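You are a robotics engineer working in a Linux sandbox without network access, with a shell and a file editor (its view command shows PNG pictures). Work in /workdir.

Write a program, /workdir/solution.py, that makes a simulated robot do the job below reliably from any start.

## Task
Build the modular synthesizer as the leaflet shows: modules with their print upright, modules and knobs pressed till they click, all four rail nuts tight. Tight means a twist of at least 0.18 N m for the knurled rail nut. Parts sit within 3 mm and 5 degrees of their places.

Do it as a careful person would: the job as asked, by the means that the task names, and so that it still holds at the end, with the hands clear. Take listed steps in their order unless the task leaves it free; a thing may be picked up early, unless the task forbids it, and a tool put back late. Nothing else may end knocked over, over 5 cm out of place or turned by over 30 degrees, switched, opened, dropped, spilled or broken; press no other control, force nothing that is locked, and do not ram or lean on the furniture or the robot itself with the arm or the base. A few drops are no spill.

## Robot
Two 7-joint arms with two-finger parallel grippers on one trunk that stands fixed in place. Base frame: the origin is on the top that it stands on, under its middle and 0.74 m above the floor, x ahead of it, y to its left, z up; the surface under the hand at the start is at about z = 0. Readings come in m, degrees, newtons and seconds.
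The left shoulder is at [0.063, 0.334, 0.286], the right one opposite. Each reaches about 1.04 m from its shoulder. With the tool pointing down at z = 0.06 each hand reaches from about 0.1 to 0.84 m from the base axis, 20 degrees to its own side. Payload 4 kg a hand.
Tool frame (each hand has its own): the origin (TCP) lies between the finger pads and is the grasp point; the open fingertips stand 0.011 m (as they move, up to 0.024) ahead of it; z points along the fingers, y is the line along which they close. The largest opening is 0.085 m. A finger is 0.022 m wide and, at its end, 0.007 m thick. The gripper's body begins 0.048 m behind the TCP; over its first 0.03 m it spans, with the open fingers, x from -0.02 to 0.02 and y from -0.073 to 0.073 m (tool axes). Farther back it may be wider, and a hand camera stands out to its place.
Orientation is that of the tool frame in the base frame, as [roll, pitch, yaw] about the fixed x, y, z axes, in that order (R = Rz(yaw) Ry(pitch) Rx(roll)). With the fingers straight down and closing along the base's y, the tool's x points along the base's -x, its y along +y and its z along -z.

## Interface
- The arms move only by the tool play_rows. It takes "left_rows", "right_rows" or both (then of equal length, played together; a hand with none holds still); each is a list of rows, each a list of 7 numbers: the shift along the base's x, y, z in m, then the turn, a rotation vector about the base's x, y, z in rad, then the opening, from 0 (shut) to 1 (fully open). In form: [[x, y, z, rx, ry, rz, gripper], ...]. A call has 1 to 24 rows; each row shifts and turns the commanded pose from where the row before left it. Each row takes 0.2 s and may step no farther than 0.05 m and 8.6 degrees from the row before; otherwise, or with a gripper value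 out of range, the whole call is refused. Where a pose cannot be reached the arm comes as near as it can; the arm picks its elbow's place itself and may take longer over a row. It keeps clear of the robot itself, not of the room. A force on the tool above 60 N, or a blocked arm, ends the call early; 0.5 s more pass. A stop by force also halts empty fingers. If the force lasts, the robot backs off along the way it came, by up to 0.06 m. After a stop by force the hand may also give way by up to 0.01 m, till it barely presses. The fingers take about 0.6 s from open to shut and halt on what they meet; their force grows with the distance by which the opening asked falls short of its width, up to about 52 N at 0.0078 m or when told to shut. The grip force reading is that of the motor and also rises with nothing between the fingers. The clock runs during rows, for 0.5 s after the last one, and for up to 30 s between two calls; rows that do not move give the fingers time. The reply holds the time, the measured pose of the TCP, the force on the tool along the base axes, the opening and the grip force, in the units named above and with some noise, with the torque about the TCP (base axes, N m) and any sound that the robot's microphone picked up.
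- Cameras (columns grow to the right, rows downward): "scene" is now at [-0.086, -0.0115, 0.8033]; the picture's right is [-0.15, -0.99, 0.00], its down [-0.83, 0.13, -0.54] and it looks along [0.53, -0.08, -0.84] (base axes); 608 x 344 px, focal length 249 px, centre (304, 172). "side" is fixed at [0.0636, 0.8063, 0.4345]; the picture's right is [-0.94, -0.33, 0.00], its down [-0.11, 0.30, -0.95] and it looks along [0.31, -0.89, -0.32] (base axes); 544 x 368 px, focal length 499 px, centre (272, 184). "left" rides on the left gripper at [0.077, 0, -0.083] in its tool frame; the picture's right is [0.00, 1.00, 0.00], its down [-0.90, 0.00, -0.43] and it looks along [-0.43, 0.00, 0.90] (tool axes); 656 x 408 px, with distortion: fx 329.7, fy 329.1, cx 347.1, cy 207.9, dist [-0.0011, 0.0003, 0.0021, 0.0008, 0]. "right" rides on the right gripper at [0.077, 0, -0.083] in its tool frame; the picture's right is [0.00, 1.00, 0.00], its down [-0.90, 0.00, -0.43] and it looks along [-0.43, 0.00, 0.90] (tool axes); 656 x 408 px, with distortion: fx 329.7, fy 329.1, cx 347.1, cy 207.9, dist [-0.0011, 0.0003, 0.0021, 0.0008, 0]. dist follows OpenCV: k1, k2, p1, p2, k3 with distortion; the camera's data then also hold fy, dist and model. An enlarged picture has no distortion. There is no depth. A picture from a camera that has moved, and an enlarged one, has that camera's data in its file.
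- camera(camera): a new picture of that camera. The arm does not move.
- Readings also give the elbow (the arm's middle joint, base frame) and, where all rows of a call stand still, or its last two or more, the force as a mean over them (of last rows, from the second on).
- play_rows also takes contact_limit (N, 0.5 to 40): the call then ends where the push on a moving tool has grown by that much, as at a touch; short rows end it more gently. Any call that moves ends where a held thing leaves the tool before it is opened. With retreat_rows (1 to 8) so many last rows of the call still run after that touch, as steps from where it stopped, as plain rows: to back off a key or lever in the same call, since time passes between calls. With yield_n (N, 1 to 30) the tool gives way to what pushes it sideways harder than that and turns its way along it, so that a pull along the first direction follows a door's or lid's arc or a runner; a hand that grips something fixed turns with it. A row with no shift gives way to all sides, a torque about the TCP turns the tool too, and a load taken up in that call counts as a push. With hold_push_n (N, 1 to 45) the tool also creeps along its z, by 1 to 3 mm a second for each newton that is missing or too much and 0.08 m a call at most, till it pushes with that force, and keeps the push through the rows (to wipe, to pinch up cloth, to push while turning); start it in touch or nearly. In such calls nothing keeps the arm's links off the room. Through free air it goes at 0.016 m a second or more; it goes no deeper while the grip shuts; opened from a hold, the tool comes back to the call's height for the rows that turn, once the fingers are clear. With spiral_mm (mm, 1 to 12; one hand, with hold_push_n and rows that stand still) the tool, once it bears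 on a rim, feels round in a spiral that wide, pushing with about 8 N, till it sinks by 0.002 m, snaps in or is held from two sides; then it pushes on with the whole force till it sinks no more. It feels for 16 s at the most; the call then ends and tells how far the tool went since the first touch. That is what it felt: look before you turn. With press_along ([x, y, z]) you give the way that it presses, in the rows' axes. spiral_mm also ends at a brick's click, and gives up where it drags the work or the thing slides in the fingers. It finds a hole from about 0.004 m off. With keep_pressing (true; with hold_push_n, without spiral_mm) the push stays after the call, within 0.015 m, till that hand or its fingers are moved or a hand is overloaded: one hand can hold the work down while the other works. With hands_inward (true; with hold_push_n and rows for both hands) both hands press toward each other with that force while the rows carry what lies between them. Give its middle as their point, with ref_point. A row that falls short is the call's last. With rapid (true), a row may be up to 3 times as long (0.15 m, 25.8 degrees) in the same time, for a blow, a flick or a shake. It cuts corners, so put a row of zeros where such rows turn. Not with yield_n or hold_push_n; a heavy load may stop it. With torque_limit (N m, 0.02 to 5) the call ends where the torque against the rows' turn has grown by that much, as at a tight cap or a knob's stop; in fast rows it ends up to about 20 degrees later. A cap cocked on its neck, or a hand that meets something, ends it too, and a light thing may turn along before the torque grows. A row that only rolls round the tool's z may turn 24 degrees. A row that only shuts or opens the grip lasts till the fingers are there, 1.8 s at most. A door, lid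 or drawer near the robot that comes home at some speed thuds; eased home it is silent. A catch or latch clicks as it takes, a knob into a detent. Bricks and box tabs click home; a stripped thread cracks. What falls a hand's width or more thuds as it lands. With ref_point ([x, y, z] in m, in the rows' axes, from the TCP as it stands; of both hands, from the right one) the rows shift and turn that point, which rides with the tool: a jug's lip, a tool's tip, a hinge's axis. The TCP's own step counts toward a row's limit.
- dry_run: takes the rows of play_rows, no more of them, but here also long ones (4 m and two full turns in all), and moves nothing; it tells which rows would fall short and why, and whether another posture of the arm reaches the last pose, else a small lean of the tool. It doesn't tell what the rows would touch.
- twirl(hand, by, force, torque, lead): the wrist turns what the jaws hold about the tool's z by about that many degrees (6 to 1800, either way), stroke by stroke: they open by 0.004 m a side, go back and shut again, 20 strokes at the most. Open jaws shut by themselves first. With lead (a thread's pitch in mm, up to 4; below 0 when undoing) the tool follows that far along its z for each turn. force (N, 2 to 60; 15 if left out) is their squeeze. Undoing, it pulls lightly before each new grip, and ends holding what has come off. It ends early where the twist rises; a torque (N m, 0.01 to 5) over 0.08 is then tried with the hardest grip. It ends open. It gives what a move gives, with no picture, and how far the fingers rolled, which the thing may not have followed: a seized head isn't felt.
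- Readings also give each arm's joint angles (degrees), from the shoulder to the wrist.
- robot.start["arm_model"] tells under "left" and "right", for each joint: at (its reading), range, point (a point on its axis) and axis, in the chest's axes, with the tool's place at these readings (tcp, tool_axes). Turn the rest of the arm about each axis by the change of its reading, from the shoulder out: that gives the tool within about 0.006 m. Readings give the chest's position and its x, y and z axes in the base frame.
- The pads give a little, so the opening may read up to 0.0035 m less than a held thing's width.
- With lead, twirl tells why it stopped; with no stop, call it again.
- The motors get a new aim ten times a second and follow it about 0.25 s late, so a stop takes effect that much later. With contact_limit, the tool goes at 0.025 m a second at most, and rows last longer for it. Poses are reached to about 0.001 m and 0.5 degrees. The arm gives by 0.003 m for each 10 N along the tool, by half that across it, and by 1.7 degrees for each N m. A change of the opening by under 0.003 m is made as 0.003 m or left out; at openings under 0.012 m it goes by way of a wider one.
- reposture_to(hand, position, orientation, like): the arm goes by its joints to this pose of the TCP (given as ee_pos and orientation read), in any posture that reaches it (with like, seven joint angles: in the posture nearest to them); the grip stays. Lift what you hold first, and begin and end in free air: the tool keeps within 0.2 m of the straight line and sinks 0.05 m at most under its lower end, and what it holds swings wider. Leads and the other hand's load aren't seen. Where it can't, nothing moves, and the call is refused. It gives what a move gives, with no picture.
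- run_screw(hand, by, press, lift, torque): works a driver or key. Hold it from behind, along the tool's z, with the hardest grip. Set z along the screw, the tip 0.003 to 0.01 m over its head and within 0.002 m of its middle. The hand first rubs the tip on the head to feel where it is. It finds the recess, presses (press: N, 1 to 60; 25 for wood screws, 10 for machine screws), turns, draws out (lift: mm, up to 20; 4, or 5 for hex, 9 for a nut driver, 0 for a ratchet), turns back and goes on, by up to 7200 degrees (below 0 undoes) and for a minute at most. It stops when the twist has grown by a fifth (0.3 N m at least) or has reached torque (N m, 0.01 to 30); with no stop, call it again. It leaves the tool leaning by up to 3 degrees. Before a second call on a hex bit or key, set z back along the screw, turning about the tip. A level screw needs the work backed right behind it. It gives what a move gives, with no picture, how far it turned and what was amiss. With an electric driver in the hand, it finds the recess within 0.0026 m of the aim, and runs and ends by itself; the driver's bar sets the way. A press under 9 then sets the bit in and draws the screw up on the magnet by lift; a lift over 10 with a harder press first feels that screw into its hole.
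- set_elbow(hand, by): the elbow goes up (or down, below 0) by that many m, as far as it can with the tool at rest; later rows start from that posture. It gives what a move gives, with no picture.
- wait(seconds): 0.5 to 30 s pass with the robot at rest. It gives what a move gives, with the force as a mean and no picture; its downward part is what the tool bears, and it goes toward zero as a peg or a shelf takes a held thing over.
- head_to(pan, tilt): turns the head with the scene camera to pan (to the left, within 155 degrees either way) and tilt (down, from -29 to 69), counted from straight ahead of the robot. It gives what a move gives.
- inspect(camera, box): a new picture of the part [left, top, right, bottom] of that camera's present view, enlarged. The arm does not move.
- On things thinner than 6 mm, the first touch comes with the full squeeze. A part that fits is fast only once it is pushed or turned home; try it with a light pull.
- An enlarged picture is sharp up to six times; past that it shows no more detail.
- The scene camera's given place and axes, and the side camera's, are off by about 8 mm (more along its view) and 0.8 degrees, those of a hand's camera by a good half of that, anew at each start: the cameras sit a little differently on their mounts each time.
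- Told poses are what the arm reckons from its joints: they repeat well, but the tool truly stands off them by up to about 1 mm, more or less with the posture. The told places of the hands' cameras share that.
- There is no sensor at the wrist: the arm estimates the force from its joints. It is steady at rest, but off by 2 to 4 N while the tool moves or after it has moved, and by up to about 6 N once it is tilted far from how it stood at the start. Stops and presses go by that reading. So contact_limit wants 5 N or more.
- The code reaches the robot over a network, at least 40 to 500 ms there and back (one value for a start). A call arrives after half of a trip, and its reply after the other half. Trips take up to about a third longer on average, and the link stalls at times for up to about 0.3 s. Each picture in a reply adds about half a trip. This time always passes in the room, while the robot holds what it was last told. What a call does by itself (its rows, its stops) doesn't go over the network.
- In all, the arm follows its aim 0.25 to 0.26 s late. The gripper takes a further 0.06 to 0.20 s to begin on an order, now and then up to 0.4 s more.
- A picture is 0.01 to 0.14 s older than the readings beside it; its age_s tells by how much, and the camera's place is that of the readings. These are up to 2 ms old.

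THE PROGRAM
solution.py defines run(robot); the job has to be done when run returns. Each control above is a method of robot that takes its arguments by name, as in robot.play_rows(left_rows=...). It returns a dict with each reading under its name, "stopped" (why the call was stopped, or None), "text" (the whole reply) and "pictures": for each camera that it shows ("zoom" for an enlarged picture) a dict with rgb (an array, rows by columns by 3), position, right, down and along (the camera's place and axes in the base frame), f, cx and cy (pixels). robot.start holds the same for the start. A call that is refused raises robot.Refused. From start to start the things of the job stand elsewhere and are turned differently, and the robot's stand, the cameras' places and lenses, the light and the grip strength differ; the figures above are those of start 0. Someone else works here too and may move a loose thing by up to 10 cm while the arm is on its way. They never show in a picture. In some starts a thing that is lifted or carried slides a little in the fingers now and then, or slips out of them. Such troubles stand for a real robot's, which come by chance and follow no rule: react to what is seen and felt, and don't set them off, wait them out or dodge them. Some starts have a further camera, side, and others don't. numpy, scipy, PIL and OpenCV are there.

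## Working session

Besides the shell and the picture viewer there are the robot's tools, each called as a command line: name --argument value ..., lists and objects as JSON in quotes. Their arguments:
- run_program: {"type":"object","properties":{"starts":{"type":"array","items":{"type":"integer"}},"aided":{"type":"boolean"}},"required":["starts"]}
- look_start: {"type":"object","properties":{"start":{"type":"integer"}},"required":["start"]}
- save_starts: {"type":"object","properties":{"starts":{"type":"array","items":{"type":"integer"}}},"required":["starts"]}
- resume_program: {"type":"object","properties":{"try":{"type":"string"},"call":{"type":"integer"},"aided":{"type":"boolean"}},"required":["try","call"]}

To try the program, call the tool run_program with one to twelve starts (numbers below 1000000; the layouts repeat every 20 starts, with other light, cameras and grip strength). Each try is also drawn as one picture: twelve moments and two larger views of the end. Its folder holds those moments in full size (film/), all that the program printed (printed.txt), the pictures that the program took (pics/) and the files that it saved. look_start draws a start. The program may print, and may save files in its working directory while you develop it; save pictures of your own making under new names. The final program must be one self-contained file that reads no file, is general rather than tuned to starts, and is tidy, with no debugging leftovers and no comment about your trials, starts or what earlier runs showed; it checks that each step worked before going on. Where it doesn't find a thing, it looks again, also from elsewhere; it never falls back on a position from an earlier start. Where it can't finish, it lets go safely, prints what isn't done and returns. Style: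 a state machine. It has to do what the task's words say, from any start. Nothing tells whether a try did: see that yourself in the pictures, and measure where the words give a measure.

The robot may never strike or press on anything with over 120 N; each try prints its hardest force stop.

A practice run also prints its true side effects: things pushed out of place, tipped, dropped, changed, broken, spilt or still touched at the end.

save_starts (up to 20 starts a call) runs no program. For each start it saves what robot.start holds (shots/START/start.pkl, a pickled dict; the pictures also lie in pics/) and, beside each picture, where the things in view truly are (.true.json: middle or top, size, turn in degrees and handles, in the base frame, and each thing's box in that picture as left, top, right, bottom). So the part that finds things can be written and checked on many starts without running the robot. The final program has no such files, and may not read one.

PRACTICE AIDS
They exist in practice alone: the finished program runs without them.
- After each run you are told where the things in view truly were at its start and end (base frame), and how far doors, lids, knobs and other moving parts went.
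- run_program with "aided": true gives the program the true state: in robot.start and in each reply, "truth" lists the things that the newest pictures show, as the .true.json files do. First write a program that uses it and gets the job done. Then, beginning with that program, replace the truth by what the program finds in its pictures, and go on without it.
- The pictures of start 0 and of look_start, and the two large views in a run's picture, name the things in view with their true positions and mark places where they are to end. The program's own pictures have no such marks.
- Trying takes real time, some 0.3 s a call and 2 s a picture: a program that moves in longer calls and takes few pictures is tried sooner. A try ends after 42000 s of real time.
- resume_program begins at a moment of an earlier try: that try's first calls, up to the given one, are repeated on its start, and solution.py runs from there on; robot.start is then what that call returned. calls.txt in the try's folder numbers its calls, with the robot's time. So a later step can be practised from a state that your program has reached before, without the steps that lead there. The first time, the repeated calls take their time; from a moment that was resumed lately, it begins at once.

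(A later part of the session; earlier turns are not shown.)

```bash
cd /workdir && sed -n 271,520p src/c_parts.py
```

```text
        """The poses near a place whose shape is most like what the pictures show."""
        cell, half, margin = 0.001, 20, 24
        ticks = np.arange(-16, 17) * cell
        sight = (middle - views[0].eye) / (middle - views[0].eye)[2]
        middle = middle + sight * (height - middle[2])
        square = np.stack(np.meshgrid(ticks, ticks, 0), axis=-1).reshape(-1, 3)
        places = np.vstack([middle + sight * rise + square for rise in rises])
        crops = []
        for view in views:
            origin, zoom = view.project(middle), 1 / (cell * view.scale(middle))
            steps = np.arange(-half - margin, half + margin + 1) / zoom
            likeness = cv2.GaussianBlur(self.likeness(view.rgb), (0, 0), 0.5 / zoom)
            crop = view.sample(origin + np.stack(np.meshgrid(steps, steps), axis=-1), likeness)
            index = np.clip(np.rint((view.project(places) - origin) * zoom).astype(int) + margin, 0, 2 * margin)
            crops.append((view, origin, zoom, crop, index))
        ranked = []
        for axis in axes:
            pose = frame(about_axis(axis), middle - axis * self.height / 2)
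            scores = np.mean([cv2.matchTemplate(crop, self.outline(view, pose, origin, zoom, 2 * half + 1),
                                                cv2.TM_CCOEFF_NORMED)[index[:, 1], index[:, 0]]
                              for view, origin, zoom, crop, index in crops], axis=0)
            ranked.append((scores.max(), shifted(pose, places[np.argmax(scores)] - middle)))
        best = []
        for score, pose in sorted(ranked, key=lambda entry: -entry[0]):
            if len(best) < count and all(angle_between(pose[:3, 2], other[:3, 2]) > 20 for _, other in best):
                best.append((score, pose))
        return best

    def measure(self, views, guess, blockers, floors):
        """Tries the part standing and lying on each floor, and leaning anyhow."""
        middle = apply(guess, self.middle)
        rises = sorted(np.arange(-6, 7) * 0.002, key=abs)
        ways = [((middle[2], rises, directions(200), 6), (0.003, 0.003, 0.003, 12, 12, 0), 0.0)]
        for floor in floors:
            ways.append(((floor + self.height / 2, [0], [Z], 1), (0.002, 0.002, 0.001, 1.5, 1.5, 0), 0.15))
            ways.append(((floor + self.lying_height, [0], circle(0, 0, 0, 1, ANY, 48).points, 8),
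                         (0.002, 0.001, 0.002, 2, 8, 0), 0.08))
        fits = []
        for search, slack, favour in ways:
            for score, pose in self.guesses(views, middle, *search):
                fit = fit_pose(views, self.edges, pose, slack, blockers, (0.003, 0.002, 0.001, 0.0006))
                fits.append((fit.share + score + favour, fit))
        return self.rested(views, max(fits, key=lambda entry: entry[0])[1], blockers, floors)


def spots(view, feature, z, centre, radius, inner, outer, least):
    """Places at height z where a feature is greater in a small disc than in nearly all of a ring round it."""
    cell = 0.001
    steps = np.arange(-int(radius / cell), int(radius / cell) + 1) * cell
    x, y = np.meshgrid(steps + centre[0], steps + centre[1])
    grid = np.stack([x, y, 0 * x + z], axis=-1)
    blur = max(0.5 * cell * view.scale((*centre, z)), 0.3)
    image = view.sample(view.project(grid), cv2.GaussianBlur(feature, (0, 0), blur))
    u, v = np.meshgrid(*[np.arange(-int(outer[1] / cell), int(outer[1] / cell) + 1) * cell] * 2)
    distance, sector = np.hypot(u, v), np.floor(np.arctan2(v, u) / (np.pi / 4)) % 8
    masks = [distance <= inner] + [(distance >= outer[0]) & (distance <= outer[1]) & (sector == k) for k in range(8)]
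    disc, *ring = [cv2.filter2D(image, -1, np.float32(mask / mask.sum())) for mask in masks]
    scores = ndimage.uniform_filter(disc - np.sort(ring, axis=0)[-2], 3)
    peaks = (scores == ndimage.maximum_filter(scores, 21)) & (scores > least)
    return [(float(score), place) for score, place in zip(scores[peaks], grid[peaks])
            if view.sees(place + circle(0, 0, 0, outer[0], ANY, 8).points).all()]


class Nut(RoundPart):
    """An orange knurled wheel on a collar."""

    name = "rail nut"
    settles, lying_height = 18, 0.0127
    overlook, entry, bearing = 0.033, 0.016, (0.002, 0.0088)
    width, pinch_height, pinch_depth = 0.0256, 0.01, 0.007

    def __init__(self):
        super().__init__([(0.0066, 0, 0.0047), (0.01265, 0.0047, 0.015)],
                         [(0.0032, 0.015, 1, DARK, 20), (0.0032, 0, -1, DARK, 12), (0.0066, 0, -1, ANY, 20)],
                         np.array([0.3, -0.3, -0.9]))

    def edges(self, eye):
        edges = super().edges(eye)
        edges.tint[edges.points[:, 2] > self.height - 1e-6] = ANY
        return edges

    @staticmethod
    def likeness(rgb):
        red, green, blue = np.moveaxis(rgb, 2, 0)
        measures = ((red - 2 * blue) / (red + 0.03) - 0.15) / 0.4, (0.8 - green / (red + 0.01)) / 0.1, \
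            ((green - blue) / (red + 0.03) - 0.08) / 0.1
        return np.prod(np.clip(measures, 0, 1), axis=0)

    def sightings(self, view, centre, radius, floor=MAT_TOP):
        found = spots(view, self.likeness(view.rgb), floor + 0.009, centre, radius, 0.008, (0.02, 0.024), 0.45)
        return [(score, flat(*(place - self.middle))) for score, place in found]


class Knob(RoundPart):
    """A black ribbed knob with a cream cap, on which a pale line is the pointer."""

    name = "knob"
    settles, lying_height = 27, 0.0095
    overlook, entry, bearing = 0.032, 0.015, (-0.003, 0.005)
    width, pinch_height, pinch_depth = 0.0194, 0.0115, 0.007
    cap = 0.0069

    def __init__(self):
        super().__init__([(0.0103, 0, 0.003), (0.0095, 0.003, 0.0147), (0.0089, 0.0147, 0.0163)],
                         [(self.cap, 0.017, 1, BRIGHT, 36), (0.0031, 0, -1, DARK, 16)], DARK)
        self.height, self.middle = 0.017, np.array([0, 0, 0.0085])

    @staticmethod
    def likeness(rgb):
        return -np.log(np.maximum(rgb[..., 0] - 0.5 * rgb[..., 2], 0) + 0.06)

    def shades(self, view, pose):
        shades = super().shades(view, pose)
        if (view.eye - apply(pose, self.height * Z)) @ pose[:3, 2] > 0:
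            shades.append((self.cap, self.height, self.height, 0.4 - 0.9 * max(pose[2, 2], 0)))
        return shades

    def sightings(self, view, centre, radius, floor=MAT_TOP):
        light = np.log(view.rgb.max(axis=2) + 0.04)
        size = int(0.05 * view.scale((*centre, floor))) | 1
        around = cv2.medianBlur(np.uint8(view.rgb.max(axis=2) * 255), min(size, 151)).astype(np.float32) / 255
        dark = np.clip((np.log(around + 0.04) - light - 0.3) / 0.5, 0, 1)
        caps = spots(view, light, floor + 0.014, centre, radius, 0.0045, (0.0076, 0.0096), 0.5)
        blots = spots(view, dark, floor + 0.006, centre, radius, 0.011, (0.017, 0.021), 0.2)
        found = [(0.85 * score, flat(*(place - self.middle))) for score, place in blots if score > 0.45]
        for score, place in caps:
            blot = max([0] + [s for s, p in blots if np.hypot(*(p - place)[:2]) < 0.014])
            found.append((0.45 + 0.2 * score + 0.5 * blot, flat(*(place - self.height * Z))))
        return found

    def turned_to_pointer(self, view, pose):
        """The pose with y along the pointer, or None where the picture does not show it."""
        angles = np.radians(np.arange(0, 360, 2))
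        ring = np.stack([-np.sin(angles), np.cos(angles), 0 * angles], axis=1)
        points = apply(pose, np.linspace(0.0025, 0.0058, 10)[:, None, None] * ring + self.height * Z)
        if unit(view.eye - pose[:3, 3]) @ pose[:3, 2] < 0.5:
            return None
        blue = view.colours(points)[..., 2]
        blue = ndimage.gaussian_filter1d(blue - ndimage.median_filter(blue, (1, 35), mode="wrap"), 2.5, axis=1, mode="wrap")
        profile = np.percentile(blue, 35, axis=0)
        best = int(np.argmax(profile))
        rest = np.roll(profile, -best)[15:-15]
        if profile[best] < max(0.006, 2.5 * rest.max()):
            return None
        near = np.arange(-6, 7)
        weights = np.maximum(profile[(best + near) % len(profile)] - profile[best] / 3, 0)
        return pose @ flat(0, 0, 0, 2 * (best + near @ weights / weights.sum()))


RAIL, NUT, KNOB = Rail(), Nut(), Knob()


class Place:
    """Where a part belongs, in the case's frame, and how far it has got there."""

    def __init__(self, part, pose, label):
        self.part, self.pose, self.label = part, pose, label
        self.filled = self.fast = False
        self.turns = 0.0


class Case:
    """The case with the parts that are fitted so far. Its places are listed in the leaflet's order."""

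    half_length, half_width = 0.166, 0.072

    def __init__(self):
        self.pose = np.eye(4)
        seat = DECK - PANEL_TOP
        self.places = [Place(module, flat(SLOTS[module.slot], 0, seat), module.name) for module in MODULES]
        sides = ((-1, "lower"), (1, "upper"))
        self.places += [Place(RAIL, flat(0, side * STUD_Y, DECK), f"{name} rail") for side, name in sides]
        self.places += [Place(NUT, flat(end * STUD_X, side * STUD_Y, DECK + RAIL.height), f"{name} {hand} rail nut")
                        for side, name in sides for end, hand in ((-1, "left"), (1, "right"))]
        self.places += [Place(KNOB, flat(SLOTS[module.slot], y, DECK + KNOB_GAP),
                              f"{'upper' if y > 0 else 'lower'} knob of the {module.name}")
                        for module in MODULES for y in module.shafts]
        self.own_blocks = [centred_box(0.0012, 0.052, 0, 0.0424, x) for x in SLOT_EDGES[1:-1]]
        self.own_edges = Edges()
        for side in (-1, 1):
            self.own_blocks += [centred_box(0.127, 0.0083, 0, CASE_RAIL_TOP, y=side * STUD_Y),
                                centred_box(0.0127, 0.069, 0, DECK, x=side * 0.1398),
                                centred_box(0.0066, self.half_width, 0, 0.0457, x=side * 0.1594)]
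            self.own_blocks += [Drum(0.003, DECK, STUD_TOP, flat(side * STUD_X, y)) for y in (-STUD_Y, STUD_Y)]
            inner, outer = sorted((side * 0.0522, side * 0.0691))
            self.own_edges += rectangle(-0.1271, 0.1271, inner, outer, CASE_RAIL_TOP, BRIGHT, 0.005)
            self.own_edges += line((side * 0.1525, -0.055, 0.0457), (side * 0.1525, 0.055, 0.0457), -side * X, WOOD, 0.005)
            for x in SLOT_EDGES[1:-1] + side * 0.0018:
                self.own_edges += line((x, -0.05, 0.0424), (x, 0.05, 0.0424), side * X, BRIGHT, 0.008)
            for x in SLOTS + side * 0.0032:
                self.own_edges += line((x, -0.028, 0.0182), (x, 0.028, 0.0182), side * X, GOLD, 0.008)

    def open_places(self, part=None):
        return [place for place in self.places if not place.filled and part in (None, place.part)]

    def fitted_blocks(self):
        return [block.moved(place.pose) for place in self.places if place.filled for block in place.part.blocks]

    def blocks(self):
        """All of its blocks, in the base frame."""
        body = centred_box(self.half_length, self.half_width, 0, 0.0424)
        return [block.moved(self.pose) for block in [body] + self.own_blocks + self.fitted_blocks()]

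    def edges(self, eye):
        edges = self.own_edges
        for place in self.places[:len(MODULES)]:
            if place.filled:
                edges += place.part.edges(apply(inverse(place.pose), eye)).moved(place.pose)
        for block in self.fitted_blocks():
            edges = edges[~block.hides(eye, edges.points)]
        return edges

    def outline(self):
        return apply(self.pose, centred_box(self.half_length, self.half_width, 0.04, 0.05).surface(0.02))

    def shows_fitted(self, view, place, goal):
        """Tells whether a picture shows the part of a place at that pose."""
        others = [block.moved(self.pose @ other.pose) for other in self.places[self.places.index(place) + 1:]
                  if other.filled for block in other.part.blocks]
        fit = fit_pose([view], place.part.edges, goal, (0.0015, 0.0015, 0.002, 1, 1, 1), others, (0.003, 0.002, 0.001, 0.0006))
        return fit.share > 0.4 and place.part.is_at(fit.pose, goal)

    def patches(self):
        """The case from above, as coloured rectangles (x0, x1, y0, y1, colour)."""
        patches = [(-0.174, 0.174, -0.08, 0.08, GREY), (-0.166, 0.166, -0.072, 0.072, (0.7, 0.42, 0.22)),
                   (-0.153, 0.153, -0.072, 0.072, (0.22, 0.21, 0.22)), (-0.127, 0.127, -0.069, 0.069, METAL),
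                   (-0.127, 0.127, -0.052, 0.052, (0.08, 0.15, 0.1))]
        patches += [(x - 0.002, x + 0.002, -0.052, 0.052, (0.5, 0.5, 0.5)) for x in SLOT_EDGES[1:-1]]
        for place in self.places:
            x, y = place.pose[:2, 3]
            if place.filled and place.part in MODULES:
                patches.append((x - place.part.half, x + place.part.half, -PANEL_HALF, PANEL_HALF, place.part.colour))
            elif place.filled and place.part is RAIL:
                patches.append((-RAIL.half_length, RAIL.half_length, y - RAIL.half_width, y + RAIL.half_width, METAL))
        return patches

    def spot(self, view, centre, radius, cell=0.004):
        """Its rough pose in a picture, both ways round."""
        found = match_patches(view, view.rgb, self.patches(), MAT_TOP + CASE_RAIL_TOP, centre, radius, cell,
                              range(0, 360, 4), 1)
        return [flat(x, y, MAT_TOP, yaw + half_turn) for _, x, y, yaw in found for half_turn in (0, 180)]

    def refine(self, view, pose, blockers=(), reach=0.005, swing=0.7):
        pose = search_pose([view], self.edges, pose, reach, swing, blockers)
        return fit_pose([view], self.edges, pose, (0.003, 0.003, 0.001, 0.15, 0.15, 1), blockers)
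```

```bash
cd /workdir && cat src/d_hand.py src/g_calib.py
```

```text
# ---------------------------------------------------------------- the robot

FULL_OPENING = 0.085
STRAIGHT_DOWN = np.diag([-1.0, 1.0, -1.0])
NOMINAL_MOUNT = frame(np.array([[0, -0.90283, -0.43], [1, 0, 0], [0, -0.43, 0.90283]]), (0.0769, 0, -0.083))
UPPER_ARM, FOREARM, WRIST_TO_TCP = 0.421, 0.314, 0.31


class Trouble(Exception):
    """A step did not work out."""


def pointing(yaw, lean=0.0):
    """The tool pointing down, turned by yaw; a lean above zero raises the camera's side."""
    return turn(Z, yaw) @ STRAIGHT_DOWN @ turn(Y, lean)


def tool_yaw(pose):
    x, y, z, w = Rotation.from_matrix(pose[:3, :3] @ STRAIGHT_DOWN).as_quat()
    return float(np.degrees(2 * np.arctan2(z, w)))


def camera_pose(picture):
    axes = np.array([picture["right"], picture["down"], picture["along"]], float).T
    return frame(Rotation.from_matrix(axes).as_matrix(), picture["position"])


def fingertip(width):
    """How far the fingertips stand ahead of the TCP at that opening."""
    return np.sqrt(0.0571 ** 2 - (width / 2 - 0.0049) ** 2) - 0.0327


def finger_blocks(width, margin=0.0):
    """Pads, finger bodies and their links, in the tool's frame."""
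    tip, half = fingertip(width), width / 2
    blocks = []
    for side in (-1, 1):
        for x, inner, outer, back, front in ((0.011, 0, 0.007, 0.04, 0), (0.009, 0.002, 0.0135, 0.043, 0.006),
                                             (0.018, 0.002, 0.031, 0.09, 0.043)):
            blocks.append(Box((-x - margin, side * (half + inner - margin), tip - back),
                              (x + margin, side * (half + outer + margin), tip - front + margin)))
    return blocks


@functools.lru_cache(maxsize=None)
def tool_shape(opening, width):
    """Points on the fingers, the gripper's body, the camera and the wrist, while it opens or shuts."""
    reach = fingertip(width) - fingertip(opening)
    pads, backs, links = (finger_blocks(opening)[k::3] for k in range(3))
    points = [block.surface(spacing) + reach * Z for blocks, spacing in ((pads, 0.0045), (backs, 0.008), (links, 0.012))
              for block in blocks]
    flare = 0.0445 + 0.3 * opening
    points += [Box((-0.015, -flare, -0.05), (0.015, flare, -0.036)).surface(0.012),
               Box((-0.022, -0.07, -0.08), (0.022, 0.07, -0.05)).surface(0.012),
               Box((-0.04, -0.06, -0.15), (0.04, 0.06, -0.078)).surface(0.02),
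               Box((-0.066, -0.019, -0.036), (0.066, 0.019, 0.005), NOMINAL_MOUNT).surface(0.014)]
    points += [Drum(0.05, z - 0.06, z).surface(0) for z in (-0.15, -0.23, -0.3)]
    return np.vstack(points)


def sweep(start, end, spin, fractions):
    """Poses on the way between two, turning by spin about the upright."""
    rest = Rotation.from_matrix(turn(Z, -spin) @ end[:3, :3] @ start[:3, :3].T).as_rotvec()
    return [frame(turn(Z, spin * t) @ Rotation.from_rotvec(rest * t).as_matrix() @ start[:3, :3],
                  start[:3, 3] + t * (end[:3, 3] - start[:3, 3])) for t in fractions]


class Rig:
    """The robot with its latest readings."""

    def __init__(self, robot):
        self.robot = robot
        self.readings = dict(robot.start)
        self.left, self.right = Hand(self, "left", 1), Hand(self, "right", -1)
        self.hands = (self.left, self.right)
        self.working = None

    def call(self, control, **arguments):
        try:
            reply = getattr(self.robot, control)(**arguments)
        except self.robot.Refused as refusal:
            raise Trouble(f"{control} was refused: {refusal}") from refusal
        if "left_ee_pos" in reply:
            self.readings = reply
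        return reply

    def other(self, hand):
        return self.right if hand is self.left else self.left

    def scene(self):
        picture = self.call("camera", camera="scene")["pictures"]["scene"]
        return View(picture, camera_pose(picture))


class Hand:
    """One arm with its gripper and camera."""

    def __init__(self, rig, name, side):
        self.rig, self.name, self.side = rig, name, side
        start = rig.robot.start
        chest = frame(np.array(start["chest axes"], float).T, start["chest position"])
        first, second = np.array(start["arm_model"][name]["point"][:2], float)
        self.shoulder = apply(chest, (first[0], first[1], second[2]))
        self.lens = start["pictures"][name]
        self.bias = np.asarray(self.lens["position"]) - (self.pose @ NOMINAL_MOUNT)[:3, 3]
        self.mount = NOMINAL_MOUNT
        self.opening = FULL_OPENING
        self.rest = frame(pointing(180 + 40 * side), (0.3, 0.52 * side, 0.28))

    def reading(self, name):
        return np.array(self.rig.readings[f"{self.name}_{name}"], float)

    @property
    def pose(self):
        rotation = Rotation.from_euler("xyz", self.reading("orientation"), degrees=True).as_matrix()
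        return frame(rotation, self.reading("ee_pos"))

    @property
    def width(self):
        return float(self.reading("gripper_width"))

    # what the arm can reach

    def wrist(self, pose):
        """The way from the shoulder to the wrist."""
        return pose[:3, 3] - WRIST_TO_TCP * pose[:3, 2] - self.shoulder

    def wrist_turn(self, pose):
        """About how far the last joint stands from the middle of its range."""
        return wrap(tool_yaw(pose) - heading(self.wrist(pose)) - 180)

    def ease(self, pose):
        """How far the pose lies within the arm's limits: 1 is comfortable, below 0 is out of reach."""
        way = self.wrist(pose)
        span = np.linalg.norm(way)
        if not 0.25 < span < 0.722:
            return -1.0
        ahead = (span ** 2 + UPPER_ARM ** 2 - FOREARM ** 2) / (2 * span)
        elbow = unit(way) * ahead + unit(Z - unit(way) * unit(way)[2]) * np.sqrt(UPPER_ARM ** 2 - ahead ** 2)
        bend = angle_between(way - elbow, pose[:3, 2])
        return min(1.0, (span - 0.25) / 0.04, (0.722 - span) / 0.04, (114 - bend) / 12, (bend - 12) / 12,
                   (np.hypot(*way[:2]) - 0.1) / 0.06, (168 - abs(self.wrist_turn(pose))) / 20)

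    def legs(self, poses):
        """(start, end, spin) for each stretch of a way, turning so that the last joint stays in its range."""
        start = self.pose
        joint = -self.side * self.reading("joint angles")[6]
        wrist = joint + wrap(self.wrist_turn(start) - joint)
        legs = []
        for end in poses:
            spin = wrap(tool_yaw(end) - tool_yaw(start))
            target = self.wrist_turn(end)
            if abs(spin) < 20 and np.linalg.norm(end[:2, 3] - start[:2, 3]) < 0.03:
                wrist += wrap(target - wrist)
            else:
                swing = wrap(tool_yaw(end) - target - tool_yaw(start) + wrist)
                spin, wrist = swing + target - wrist, target
            legs.append((start, end, spin))
            start = end
        return legs

    def rows(self, poses):
        rows, last = [], self.pose
        for pose in poses:
            rotation = Rotation.from_matrix(pose[:3, :3] @ last[:3, :3].T).as_rotvec()
            rows.append([float(v) for v in (*(pose[:3, 3] - last[:3, 3]), *rotation, self.opening / FULL_OPENING)])
            last = pose
        return rows

    def can_follow(self, poses):
        points = []
        for start, end, spin in self.legs(poses):
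            count = int(abs(spin) // 100) + 1
            points += sweep(start, end, spin, np.arange(1, count + 1) / count)
        try:
            reply = self.rig.call("dry_run", **{f"{self.name}_rows": self.rows(points[:24])})
        except Trouble:
            return False
        return "would fall short" not in reply["text"]

    # moves

    def play(self, rows, **options):
        """Plays any number of rows; gives the last reply, with the texts of all."""
        text = ""
        for first in range(0, len(rows), 24):
            reply = self.rig.call("play_rows", **{f"{self.name}_rows": rows[first:first + 24]}, **options)
            text += reply["text"] + "\n"
            if reply["stopped"]:
                break
        return dict(reply, text=text)

    def still(self, count):
        return [[0.0] * 6 + [self.opening / FULL_OPENING] for _ in range(count)]

    def steps(self, poses, step):
        points = []
        for start, end, spin in self.legs(poses):
            tilt = np.degrees(Rotation.from_matrix(turn(Z, -spin) @ end[:3, :3] @ start[:3, :3].T).magnitude())
            count = int(max(np.linalg.norm(end[:3, 3] - start[:3, 3]) / step, (abs(spin) + tilt) / 8.2)) + 1
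            points += sweep(start, end, spin, np.arange(1, count + 1) / count)
        return points

    def follow(self, poses, step=0.04, rest=2, **options):
        return self.play(self.rows(self.steps(poses, step)) + self.still(rest), **options)

    def move(self, poses, step=0.04, rest=2):
        """Goes through free air, and checks that the hand arrived."""
        reply = self.follow(poses, step, rest)
        if reply["stopped"]:
            raise Trouble(f"the {self.name} hand was stopped: {reply['stopped']}")
        miss = inverse(poses[-1]) @ self.pose
        if np.linalg.norm(miss[:3, 3]) > 0.006 or Rotation.from_matrix(miss[:3, :3]).magnitude() > np.radians(3):
            raise Trouble(f"the {self.name} hand fell short")

    def settle(self, pose, tolerance=0.0004, angle=0.25):
        """Corrects in small steps what the joints' friction leaves over."""
        for _ in range(4):
            miss = inverse(pose) @ self.pose
            if np.linalg.norm(miss[:3, 3]) < tolerance and np.degrees(Rotation.from_matrix(miss[:3, :3]).magnitude()) < angle:
                return
            self.move(sweep(self.pose, pose, 0, [0.6]), 0.01, 3)

    def shift(self, way, step=0.03, rest=1, **options):
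        """Moves straight on from the last aim, without any correction."""
        count = int(np.linalg.norm(way) / step) + 1
        row = [float(v) for v in np.asarray(way) / count] + self.still(1)[0][3:]
        return self.play([row] * count + self.still(rest), **options)

    def push(self, force, way, rows=5, **options):
        return self.play(self.still(rows), hold_push_n=force, press_along=[float(v) for v in way], **options)

    def twirl(self, turns, torque, pitch):
        """Turns what lies between the fingers; gives the reply and the turns that the fingers made."""
        reply = self.rig.call("twirl", hand=self.name, by=float(360 * turns), torque=torque, lead=1000 * pitch)
        self.opening = self.width
        rolled = re.search(r"fingers rolled: *(-?[\d.]+)", reply["text"])
        return reply, float(rolled.group(1)) / 360 if rolled else 0.0

    def holds(self, width):
        """Tells whether the shut fingers have stopped on something of that width."""
        return self.opening == 0 and -0.0036 < self.width - width < 0.0025

    def reposture(self, pose):
        angles = Rotation.from_matrix(pose[:3, :3]).as_euler("xyz", degrees=True)
        like = [-self.side * heading(self.wrist(pose)), 20, 0, 105, 0, 55, -self.side * self.wrist_turn(pose)]
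        self.rig.call("reposture_to", hand=self.name, position=pose[:3, 3].tolist(), orientation=angles.tolist(),
                      like=[float(angle) for angle in like])

    def raise_elbow(self):
        """Brings the elbow back over the line from shoulder to wrist, where it has swung aside."""
        lift, twist = np.abs(self.reading("joint angles")[1:3])
        if twist > 18 and lift > 6:
            self.rig.call("set_elbow", hand=self.name, by=0.2)

    def set_opening(self, width):
        self.opening = float(np.clip(width, 0, FULL_OPENING))
        return self.play(self.still(3))

    # the camera

    def camera_at(self, point, distance, rotation, pixel=(0.5, 0.45)):
        """The tool's pose that shows a point at that share of the picture's width and height."""
        lens = View(self.lens, frame(rotation) @ self.mount)
        ray = lens.ray(np.array(pixel) * [lens.width, lens.height])
        return frame(rotation, np.asarray(point) - distance * ray - lens.eye)

    def look(self, points=None, margin=0.0):
        """A picture, enlarged so that it just shows these points with a margin around them."""
        lens = View(self.lens, self.pose @ self.mount)
        size = np.array([lens.width, lens.height], float)
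        middle, share = size / 2, 0.985
        if points is not None:
            points = np.reshape(points, (-1, 3))
            pixels = np.clip(lens.project(points), 0, size)
            pad = margin * lens.scale(points.mean(axis=0))
            low, high = pixels.min(axis=0) - pad, pixels.max(axis=0) + pad
            middle, share = (low + high) / 2, float(np.clip(((high - low) / size).max(), 1 / 6, share))
        half = size * share / 2
        middle = np.clip(middle, half, size - half)
        box = [float(v) for v in (*(middle - half), *(middle + half))]
        picture = self.rig.call("inspect", camera=self.name, box=box)["pictures"]["zoom"]
        tool = shifted(camera_pose(picture), -self.bias) @ inverse(NOMINAL_MOUNT)
        view = View(picture, tool @ self.mount, [b.moved(tool) for b in finger_blocks(self.width, 0.0015)])
        view.tool = tool
        return view



# ---------------------------------------------------------------- the cameras' mounts

def sight_empty_case(view, case, first):
    """The case's pose in a picture of a camera whose mount is only roughly known."""
    guesses = case.spot(view, case.pose[:2, 3], 0.15) if first else [case.pose]
    fits = [Fit(case.pose)]
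    for guess in guesses:
        pose = search_pose([view], case.edges, guess, 0.008 if first else 0.016, 3, rise=0.02 if first else 0.004)
        fits.append(fit_pose([view], case.edges, pose, (0.01, 0.01, 0.01, 1.5, 1.5, 3), reaches=(0.003, 0.002, 0.001)))
    return max(fits, key=lambda fit: fit.share)


def solve_mount(case, sightings):
    """The camera's true place on the hand and the case's pose, from the case as seen in several pictures."""
    traces = [(view, traces_for([view], case.edges, pose, 0.001)[0]) for view, pose in sightings]
    peaks = [trace.peaks() for _, trace in traces]
    start = on_mat(sightings[0][1])
    slack = np.concatenate([[0.008] * 3, [0.015] * 3, [0.02, 0.02, 0.0003, 0.001, 0.001, 0.05],
                            ([0.0002] * 3 + [0.0006] * 3) * len(sightings)])

    def misses(change):
        parts = (change * slack).reshape(-1, 6)
        mount, placed = NOMINAL_MOUNT @ nudge(parts[0]), start @ nudge(parts[1])
        return np.concatenate([
            (trace.offset_of(view.project(apply(placed, trace.edges.points), view.tool @ mount @ nudge(play)))
             - offsets)[found] for (view, trace), (offsets, found), play in zip(traces, peaks, parts[2:])])

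    change = np.zeros(len(slack))
    for width in (30, 2, 0.7):
        change = least_squares(lambda c: np.concatenate([robust(misses(c), width), 0.7 * c]), change, max_nfev=12).x
    if np.abs(change[12:]).max() > 6:
        raise Trouble("the pictures of the case disagree")
    parts = (change * slack).reshape(-1, 6)
    return NOMINAL_MOUNT @ nudge(parts[0]), on_mat(start @ nudge(parts[1]))


def on_mat(pose):
    return flat(pose[0, 3], pose[1, 3], MAT_TOP, yaw_of(pose))
```

```bash
cd /workdir && cat src/e_bench.py
```

```text
# ---------------------------------------------------------------- what stands on the table

MAT_HALF, MAT_GREY = (0.18, 0.45), (0.1768, 0.4465)
MAT_SURROUNDS, TABLE_END = 0.17, -0.72
CLOTH_HEIGHT, RACK_HEIGHT = 0.11, 0.45
LEAFLET_HALF, LEAFLET_HEIGHT, LEAFLET_LEAN, LEAFLET_GAP = 0.21, 0.3, 26, 0.02


class Relief:
    """A map of the height of things, to keep the tool clear of them."""

    CELL, CORNER, SHAPE = 0.002, np.array([-0.3, -1.2]), (650, 1200)

    def __init__(self, blocks, ground):
        height = np.zeros(self.SHAPE, np.float32)
        for corners in sorted((block.surface(1.0) for block in blocks), key=lambda points: points[:, 2].max()):
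            cells = np.rint((corners[:, :2] - self.CORNER) / self.CELL).astype(np.int32)
            cv2.fillConvexPoly(height, cv2.convexHull(cells[:, ::-1]), float(corners[:, 2].max()))
        self.maps = {0: np.maximum(height, ground)}

    @classmethod
    def cells(cls):
        return cls.CORNER + np.stack(np.indices(cls.SHAPE), axis=-1) * cls.CELL

    def height(self, points, margin=0):
        """The greatest height within so many cells of each point."""
        if margin not in self.maps:
            disc = cv2.getStructuringElement(cv2.MORPH_ELLIPSE, (2 * margin + 1,) * 2)
            self.maps[margin] = cv2.dilate(self.maps[0], disc)
        index = np.clip(np.rint((points[..., :2] - self.CORNER) / self.CELL).astype(int), 0, np.array(self.SHAPE) - 1)
        return self.maps[margin][index[..., 0], index[..., 1]]

    def gap(self, points, margin=0):
        return float(np.min(points[..., 2] - self.height(points, margin)))

    def hides(self, eye, points, margin=0):
        line_of_sight = points[..., None, :] + (eye - points)[..., None, :] * np.linspace(0, 0.9, 90)[:, None]
        return np.any(self.height(line_of_sight, margin) > line_of_sight[..., 2] + 0.002, axis=-1)


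class Thing:
    """A loose part; the score tells how sure its sighting is.

    It keeps the camera places that showed it poorly, and the (hand, pose) with which it was tried.
    """

    def __init__(self, part, pose, score):
        self.part, self.pose, self.score = part, pose, score
        self.symmetry = part.symmetry
        self.failures = self.stagings = 0
        self.fitted_at = None
        self.poor_eyes, self.tried = [], []

    @property
    def middle(self):
        return apply(self.pose, self.part.middle)

    def blocks(self):
        return [block.moved(self.pose) for block in self.part.blocks]

    def covers(self, point):
        return min(block.distance(point) for block in self.blocks()) < 0.004


def mat_edges(eye):
    return rectangle(-MAT_GREY[0], MAT_GREY[0], -MAT_GREY[1], MAT_GREY[1], 0, -WOOD, 0.008)


def leaflet_edges(eye):
    end, up = LEAFLET_HALF * Y, 0.2 * turn(Y, LEAFLET_LEAN) @ Z
    return line(end, end + up, Y, ANY, 0.005) + line(-end, up - end, -Y, ANY, 0.005) + line(-end, end, -X, ANY, 0.02)


def cloth_mask(view):
    """Above zero where a picture shows the blue-green cloth, below zero where it shows something else."""
    red, green, blue = np.moveaxis(cv2.GaussianBlur(view.rgb, (0, 0), 1), 2, 0)
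    cloth = (np.minimum(green, blue) - red > 0.12 * green + 0.01) & (np.abs(green - blue) < 0.3 * np.maximum(green, blue))
    cloth = cv2.morphologyEx(np.uint8(cloth), cv2.MORPH_OPEN, np.ones((5, 5), np.uint8))
    return np.float32(cv2.morphologyEx(cloth, cv2.MORPH_CLOSE, np.ones((21, 21), np.uint8))) - 0.5


class Bench:
    """What is known of the table: the mat, the case, the loose parts and what else is in the way."""

    def __init__(self, shoulders):
        self.case = Case()
        self.mat = np.eye(4)
        self.loose = []
        self.mistaken = []
        self.columns = [Drum(0.055, 0, 0.35, flat(x, y)) for x, y in [(0, 0)] + [s[:2] for s in shoulders]]
        self.ground = self.cloth = np.zeros(Relief.SHAPE, np.float32)

    def place_mat(self, pose, views=()):
        """Sets the mat, the leaflet behind it, and the cloth and the clothes rack on its right."""
        self.mat = pose
        cells = Relief.cells()
        local = apply(inverse(pose), np.dstack([cells, 0 * cells[..., 0]]))
        middle, half = self.leaflet_span(views)
        behind = local[..., 0] - MAT_HALF[0] - LEAFLET_GAP + 0.004
        leaflet = np.clip(behind / np.tan(np.radians(LEAFLET_LEAN - 3)), 0, LEAFLET_HEIGHT)
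        leaflet *= (np.abs(local[..., 1] - middle) < half) & (behind < 0.25)
        mat = MAT_TOP * np.all(np.abs(local[..., :2]) < MAT_HALF, axis=-1)
        self.ground = np.float32(np.maximum.reduce([leaflet, mat, RACK_HEIGHT * (local[..., 1] < TABLE_END)]))
        cloth = self.carve(cells[::2, ::2], views) * (np.abs(local[::2, ::2, 1]) > MAT_HALF[1])
        self.cloth = np.float32(cloth.repeat(2, axis=0).repeat(2, axis=1))

    def leaflet_span(self, views):
        """The leaflet's middle along the mat and half its width, with more room where it does not show well."""
        guesses = [self.mat @ flat(MAT_HALF[0] + LEAFLET_GAP, y, -MAT_TOP) for y in np.arange(-0.12, 0.121, 0.015)]
        fit = max((fit_pose(views, leaflet_edges, guess, (0.003, 0.01, 0, 0, 1, 1), (), (0.01, 0.005, 0.003))
                   for guess in guesses), key=lambda fit: fit.share)
        if fit.share < 0.55:
            return 0.0, LEAFLET_HALF + 0.08
        return apply(inverse(self.mat), fit.pose[:3, 3])[1], LEAFLET_HALF + 0.005

    @staticmethod
    def carve(cells, views):
        """The height up to which every picture of a place shows cloth there."""
        height = np.zeros(cells.shape[:2])
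        masks = [cloth_mask(view) for view in views]
        for z in np.arange(0.01, CLOTH_HEIGHT + 0.001, 0.01) if views else ():
            points = np.dstack([cells, np.full(cells.shape[:2], z)])
            votes = np.array([view.sample(view.project(points), mask) for view, mask in zip(views, masks)])
            maybe = votes.max(axis=0) > 0
            votes = votes[:, maybe] * np.array([view.sees(points[maybe]) for view in views])
            maybe[maybe] = (votes.max(axis=0) > 0) & (votes.min(axis=0) >= 0)
            height[ndimage.binary_opening(maybe, iterations=3)] = z
        return height

    def fit_mat(self, views):
        blockers = self.case.blocks()
        pose = search_pose(views, mat_edges, self.mat, 0.13, 0, blockers)
        pose = search_pose(views, mat_edges, pose, 0.012, 2, blockers)
        fit = fit_pose(views, mat_edges, pose, (0.005, 0.005, 0, 0, 0, 1), blockers, (0.005, 0.003))
        if fit.share < 0.25:
            raise Trouble("the mat's edges were not seen")
        self.place_mat(fit.pose, views)

    def relief(self, without=None, least_reach=0.0, lean=False):
        """A lean relief leaves out doubtful sightings and the cloth's soft outside."""
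        blocks = self.columns + self.case.blocks()
        for thing in self.loose:
            if thing is not without and thing.part.reach > least_reach and thing.score > (0.7 if lean else 0.3):
                blocks += thing.blocks()
        cloth = cv2.erode(self.cloth, np.ones((13, 13), np.uint8)) * 0.8 if lean else self.cloth
        return Relief(blocks, np.maximum(self.ground, cloth))

    def beyond_mat(self, point):
        return float(np.max(np.abs(apply(inverse(self.mat), point)[:2]) - MAT_HALF))

    def over_case(self, point, margin=0.0):
        x, y, _ = np.abs(apply(inverse(self.case.pose), point))
        return x < self.case.half_length + margin and y < self.case.half_width + margin

    def floors(self, point):
        """The heights on which a part near that point may rest."""
        beyond = self.beyond_mat(point)
        floors = [z for z, there in ((0.0, beyond > -0.02), (MAT_TOP, beyond < 0.02)) if there]
        if self.over_case(point, 0.01):
            floors = floors * (not self.over_case(point, -0.015)) + [MAT_TOP + DECK]
        return floors

    def things(self, part):
        return [thing for thing in self.loose if thing.part is part]

    def blockers(self, without=None):
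        return self.case.blocks() + [b for thing in self.loose if thing is not without for b in thing.blocks()]

    def doubt(self, thing, eye):
        """Notes that a close look did not show the thing; the second time it counts as something else."""
        thing.poor_eyes.append(eye)
        thing.score = min(thing.score, 1.0) * 0.7
        if len(thing.poor_eyes) >= 2 + (thing.stagings > 0):
            self.loose.remove(thing)
            self.mistaken.append(thing)

    def take_in(self, view, on_case=False):
        """Brings the loose parts up to date with a picture; on_case also looks for them on top of the case."""
        centre = view.on_plane(np.array([view.width, view.height]) / 2, MAT_TOP)[:2]
        radius = min(1.1 * (view.eye[2] - MAT_TOP), 0.42)
        parts = list(dict.fromkeys(place.part for place in self.case.open_places()))
        for part in parts:
            screen = self.relief(least_reach=part.reach * 1.001 if part.reach < 0.05 else 1.0)
            found = []
            for score, pose in part.sightings(view, centre, radius):
                middle = apply(pose, part.middle)
                floor = self.floors(middle)[0] if len(self.floors(middle)) == 1 else MAT_TOP
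                if floor < MAT_TOP:
                    pose = shifted(pose, (middle - view.eye) * (floor - MAT_TOP) / (middle - view.eye)[2])
                if self.beyond_mat(middle) < MAT_SURROUNDS and not screen.hides(view.eye, apply(pose, part.middle), 1):
                    found.append(Thing(part, pose, score * (0.8 if self.beyond_mat(middle) > 0.07 else 1)))
            if on_case:
                found += self.strays(view, part)
            self.merge(part, found, lambda point: view.sees(point + circle(0, 0, 0, 0.03, ANY, 8).points).all()
                       and not screen.hides(view.eye, point, 4))

    def strays(self, view, part):
        """Parts that lie on top of the case, out of their places."""
        fitted = [Thing(place.part, self.case.pose @ place.pose, 0) for place in self.case.places
                  if place.filled and (place.part is part or place.part.lying_height)]
        floor = MAT_TOP + min(DECK, self.case.open_places(part)[0].pose[2, 3] + 0.012)
        found = [Thing(part, pose, 0.8 * score) for score, pose in part.sightings(view, self.case.pose[:2, 3], 0.18, floor)]
        return [thing for thing in found if self.over_case(thing.middle)
                and not any(other.covers(thing.middle) for other in fitted)]

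    def merge(self, part, found, in_sight):
        """Matches sightings with known things, and keeps as many as may be there."""
        unseen, seen = self.things(part), []
        for new in sorted(found, key=lambda thing: -thing.score):
            if any(other.covers(new.middle) for other in seen + self.mistaken if other.part is part):
                continue
            if part is KNOB and any(nut.covers(new.middle) for nut in self.things(NUT)):
                continue
            old = next((thing for thing in unseen if thing.covers(new.middle)), None)
            if old is None:
                self.loose.append(new)
            else:
                unseen.remove(old)
                if old.score <= 1.5 and new.score > 0.9 * old.score:
                    old.pose = new.pose
                old.score = max(old.score, new.score)
            seen.append(old or new)
        for thing in unseen:
            if in_sight(thing.middle):
                thing.score = min(thing.score, 1.0) * 0.6
        room = len(self.case.open_places(part)) + 1
        for thing in sorted(self.things(part), key=lambda thing: -thing.score)[room:]:
            self.loose.remove(thing)
```

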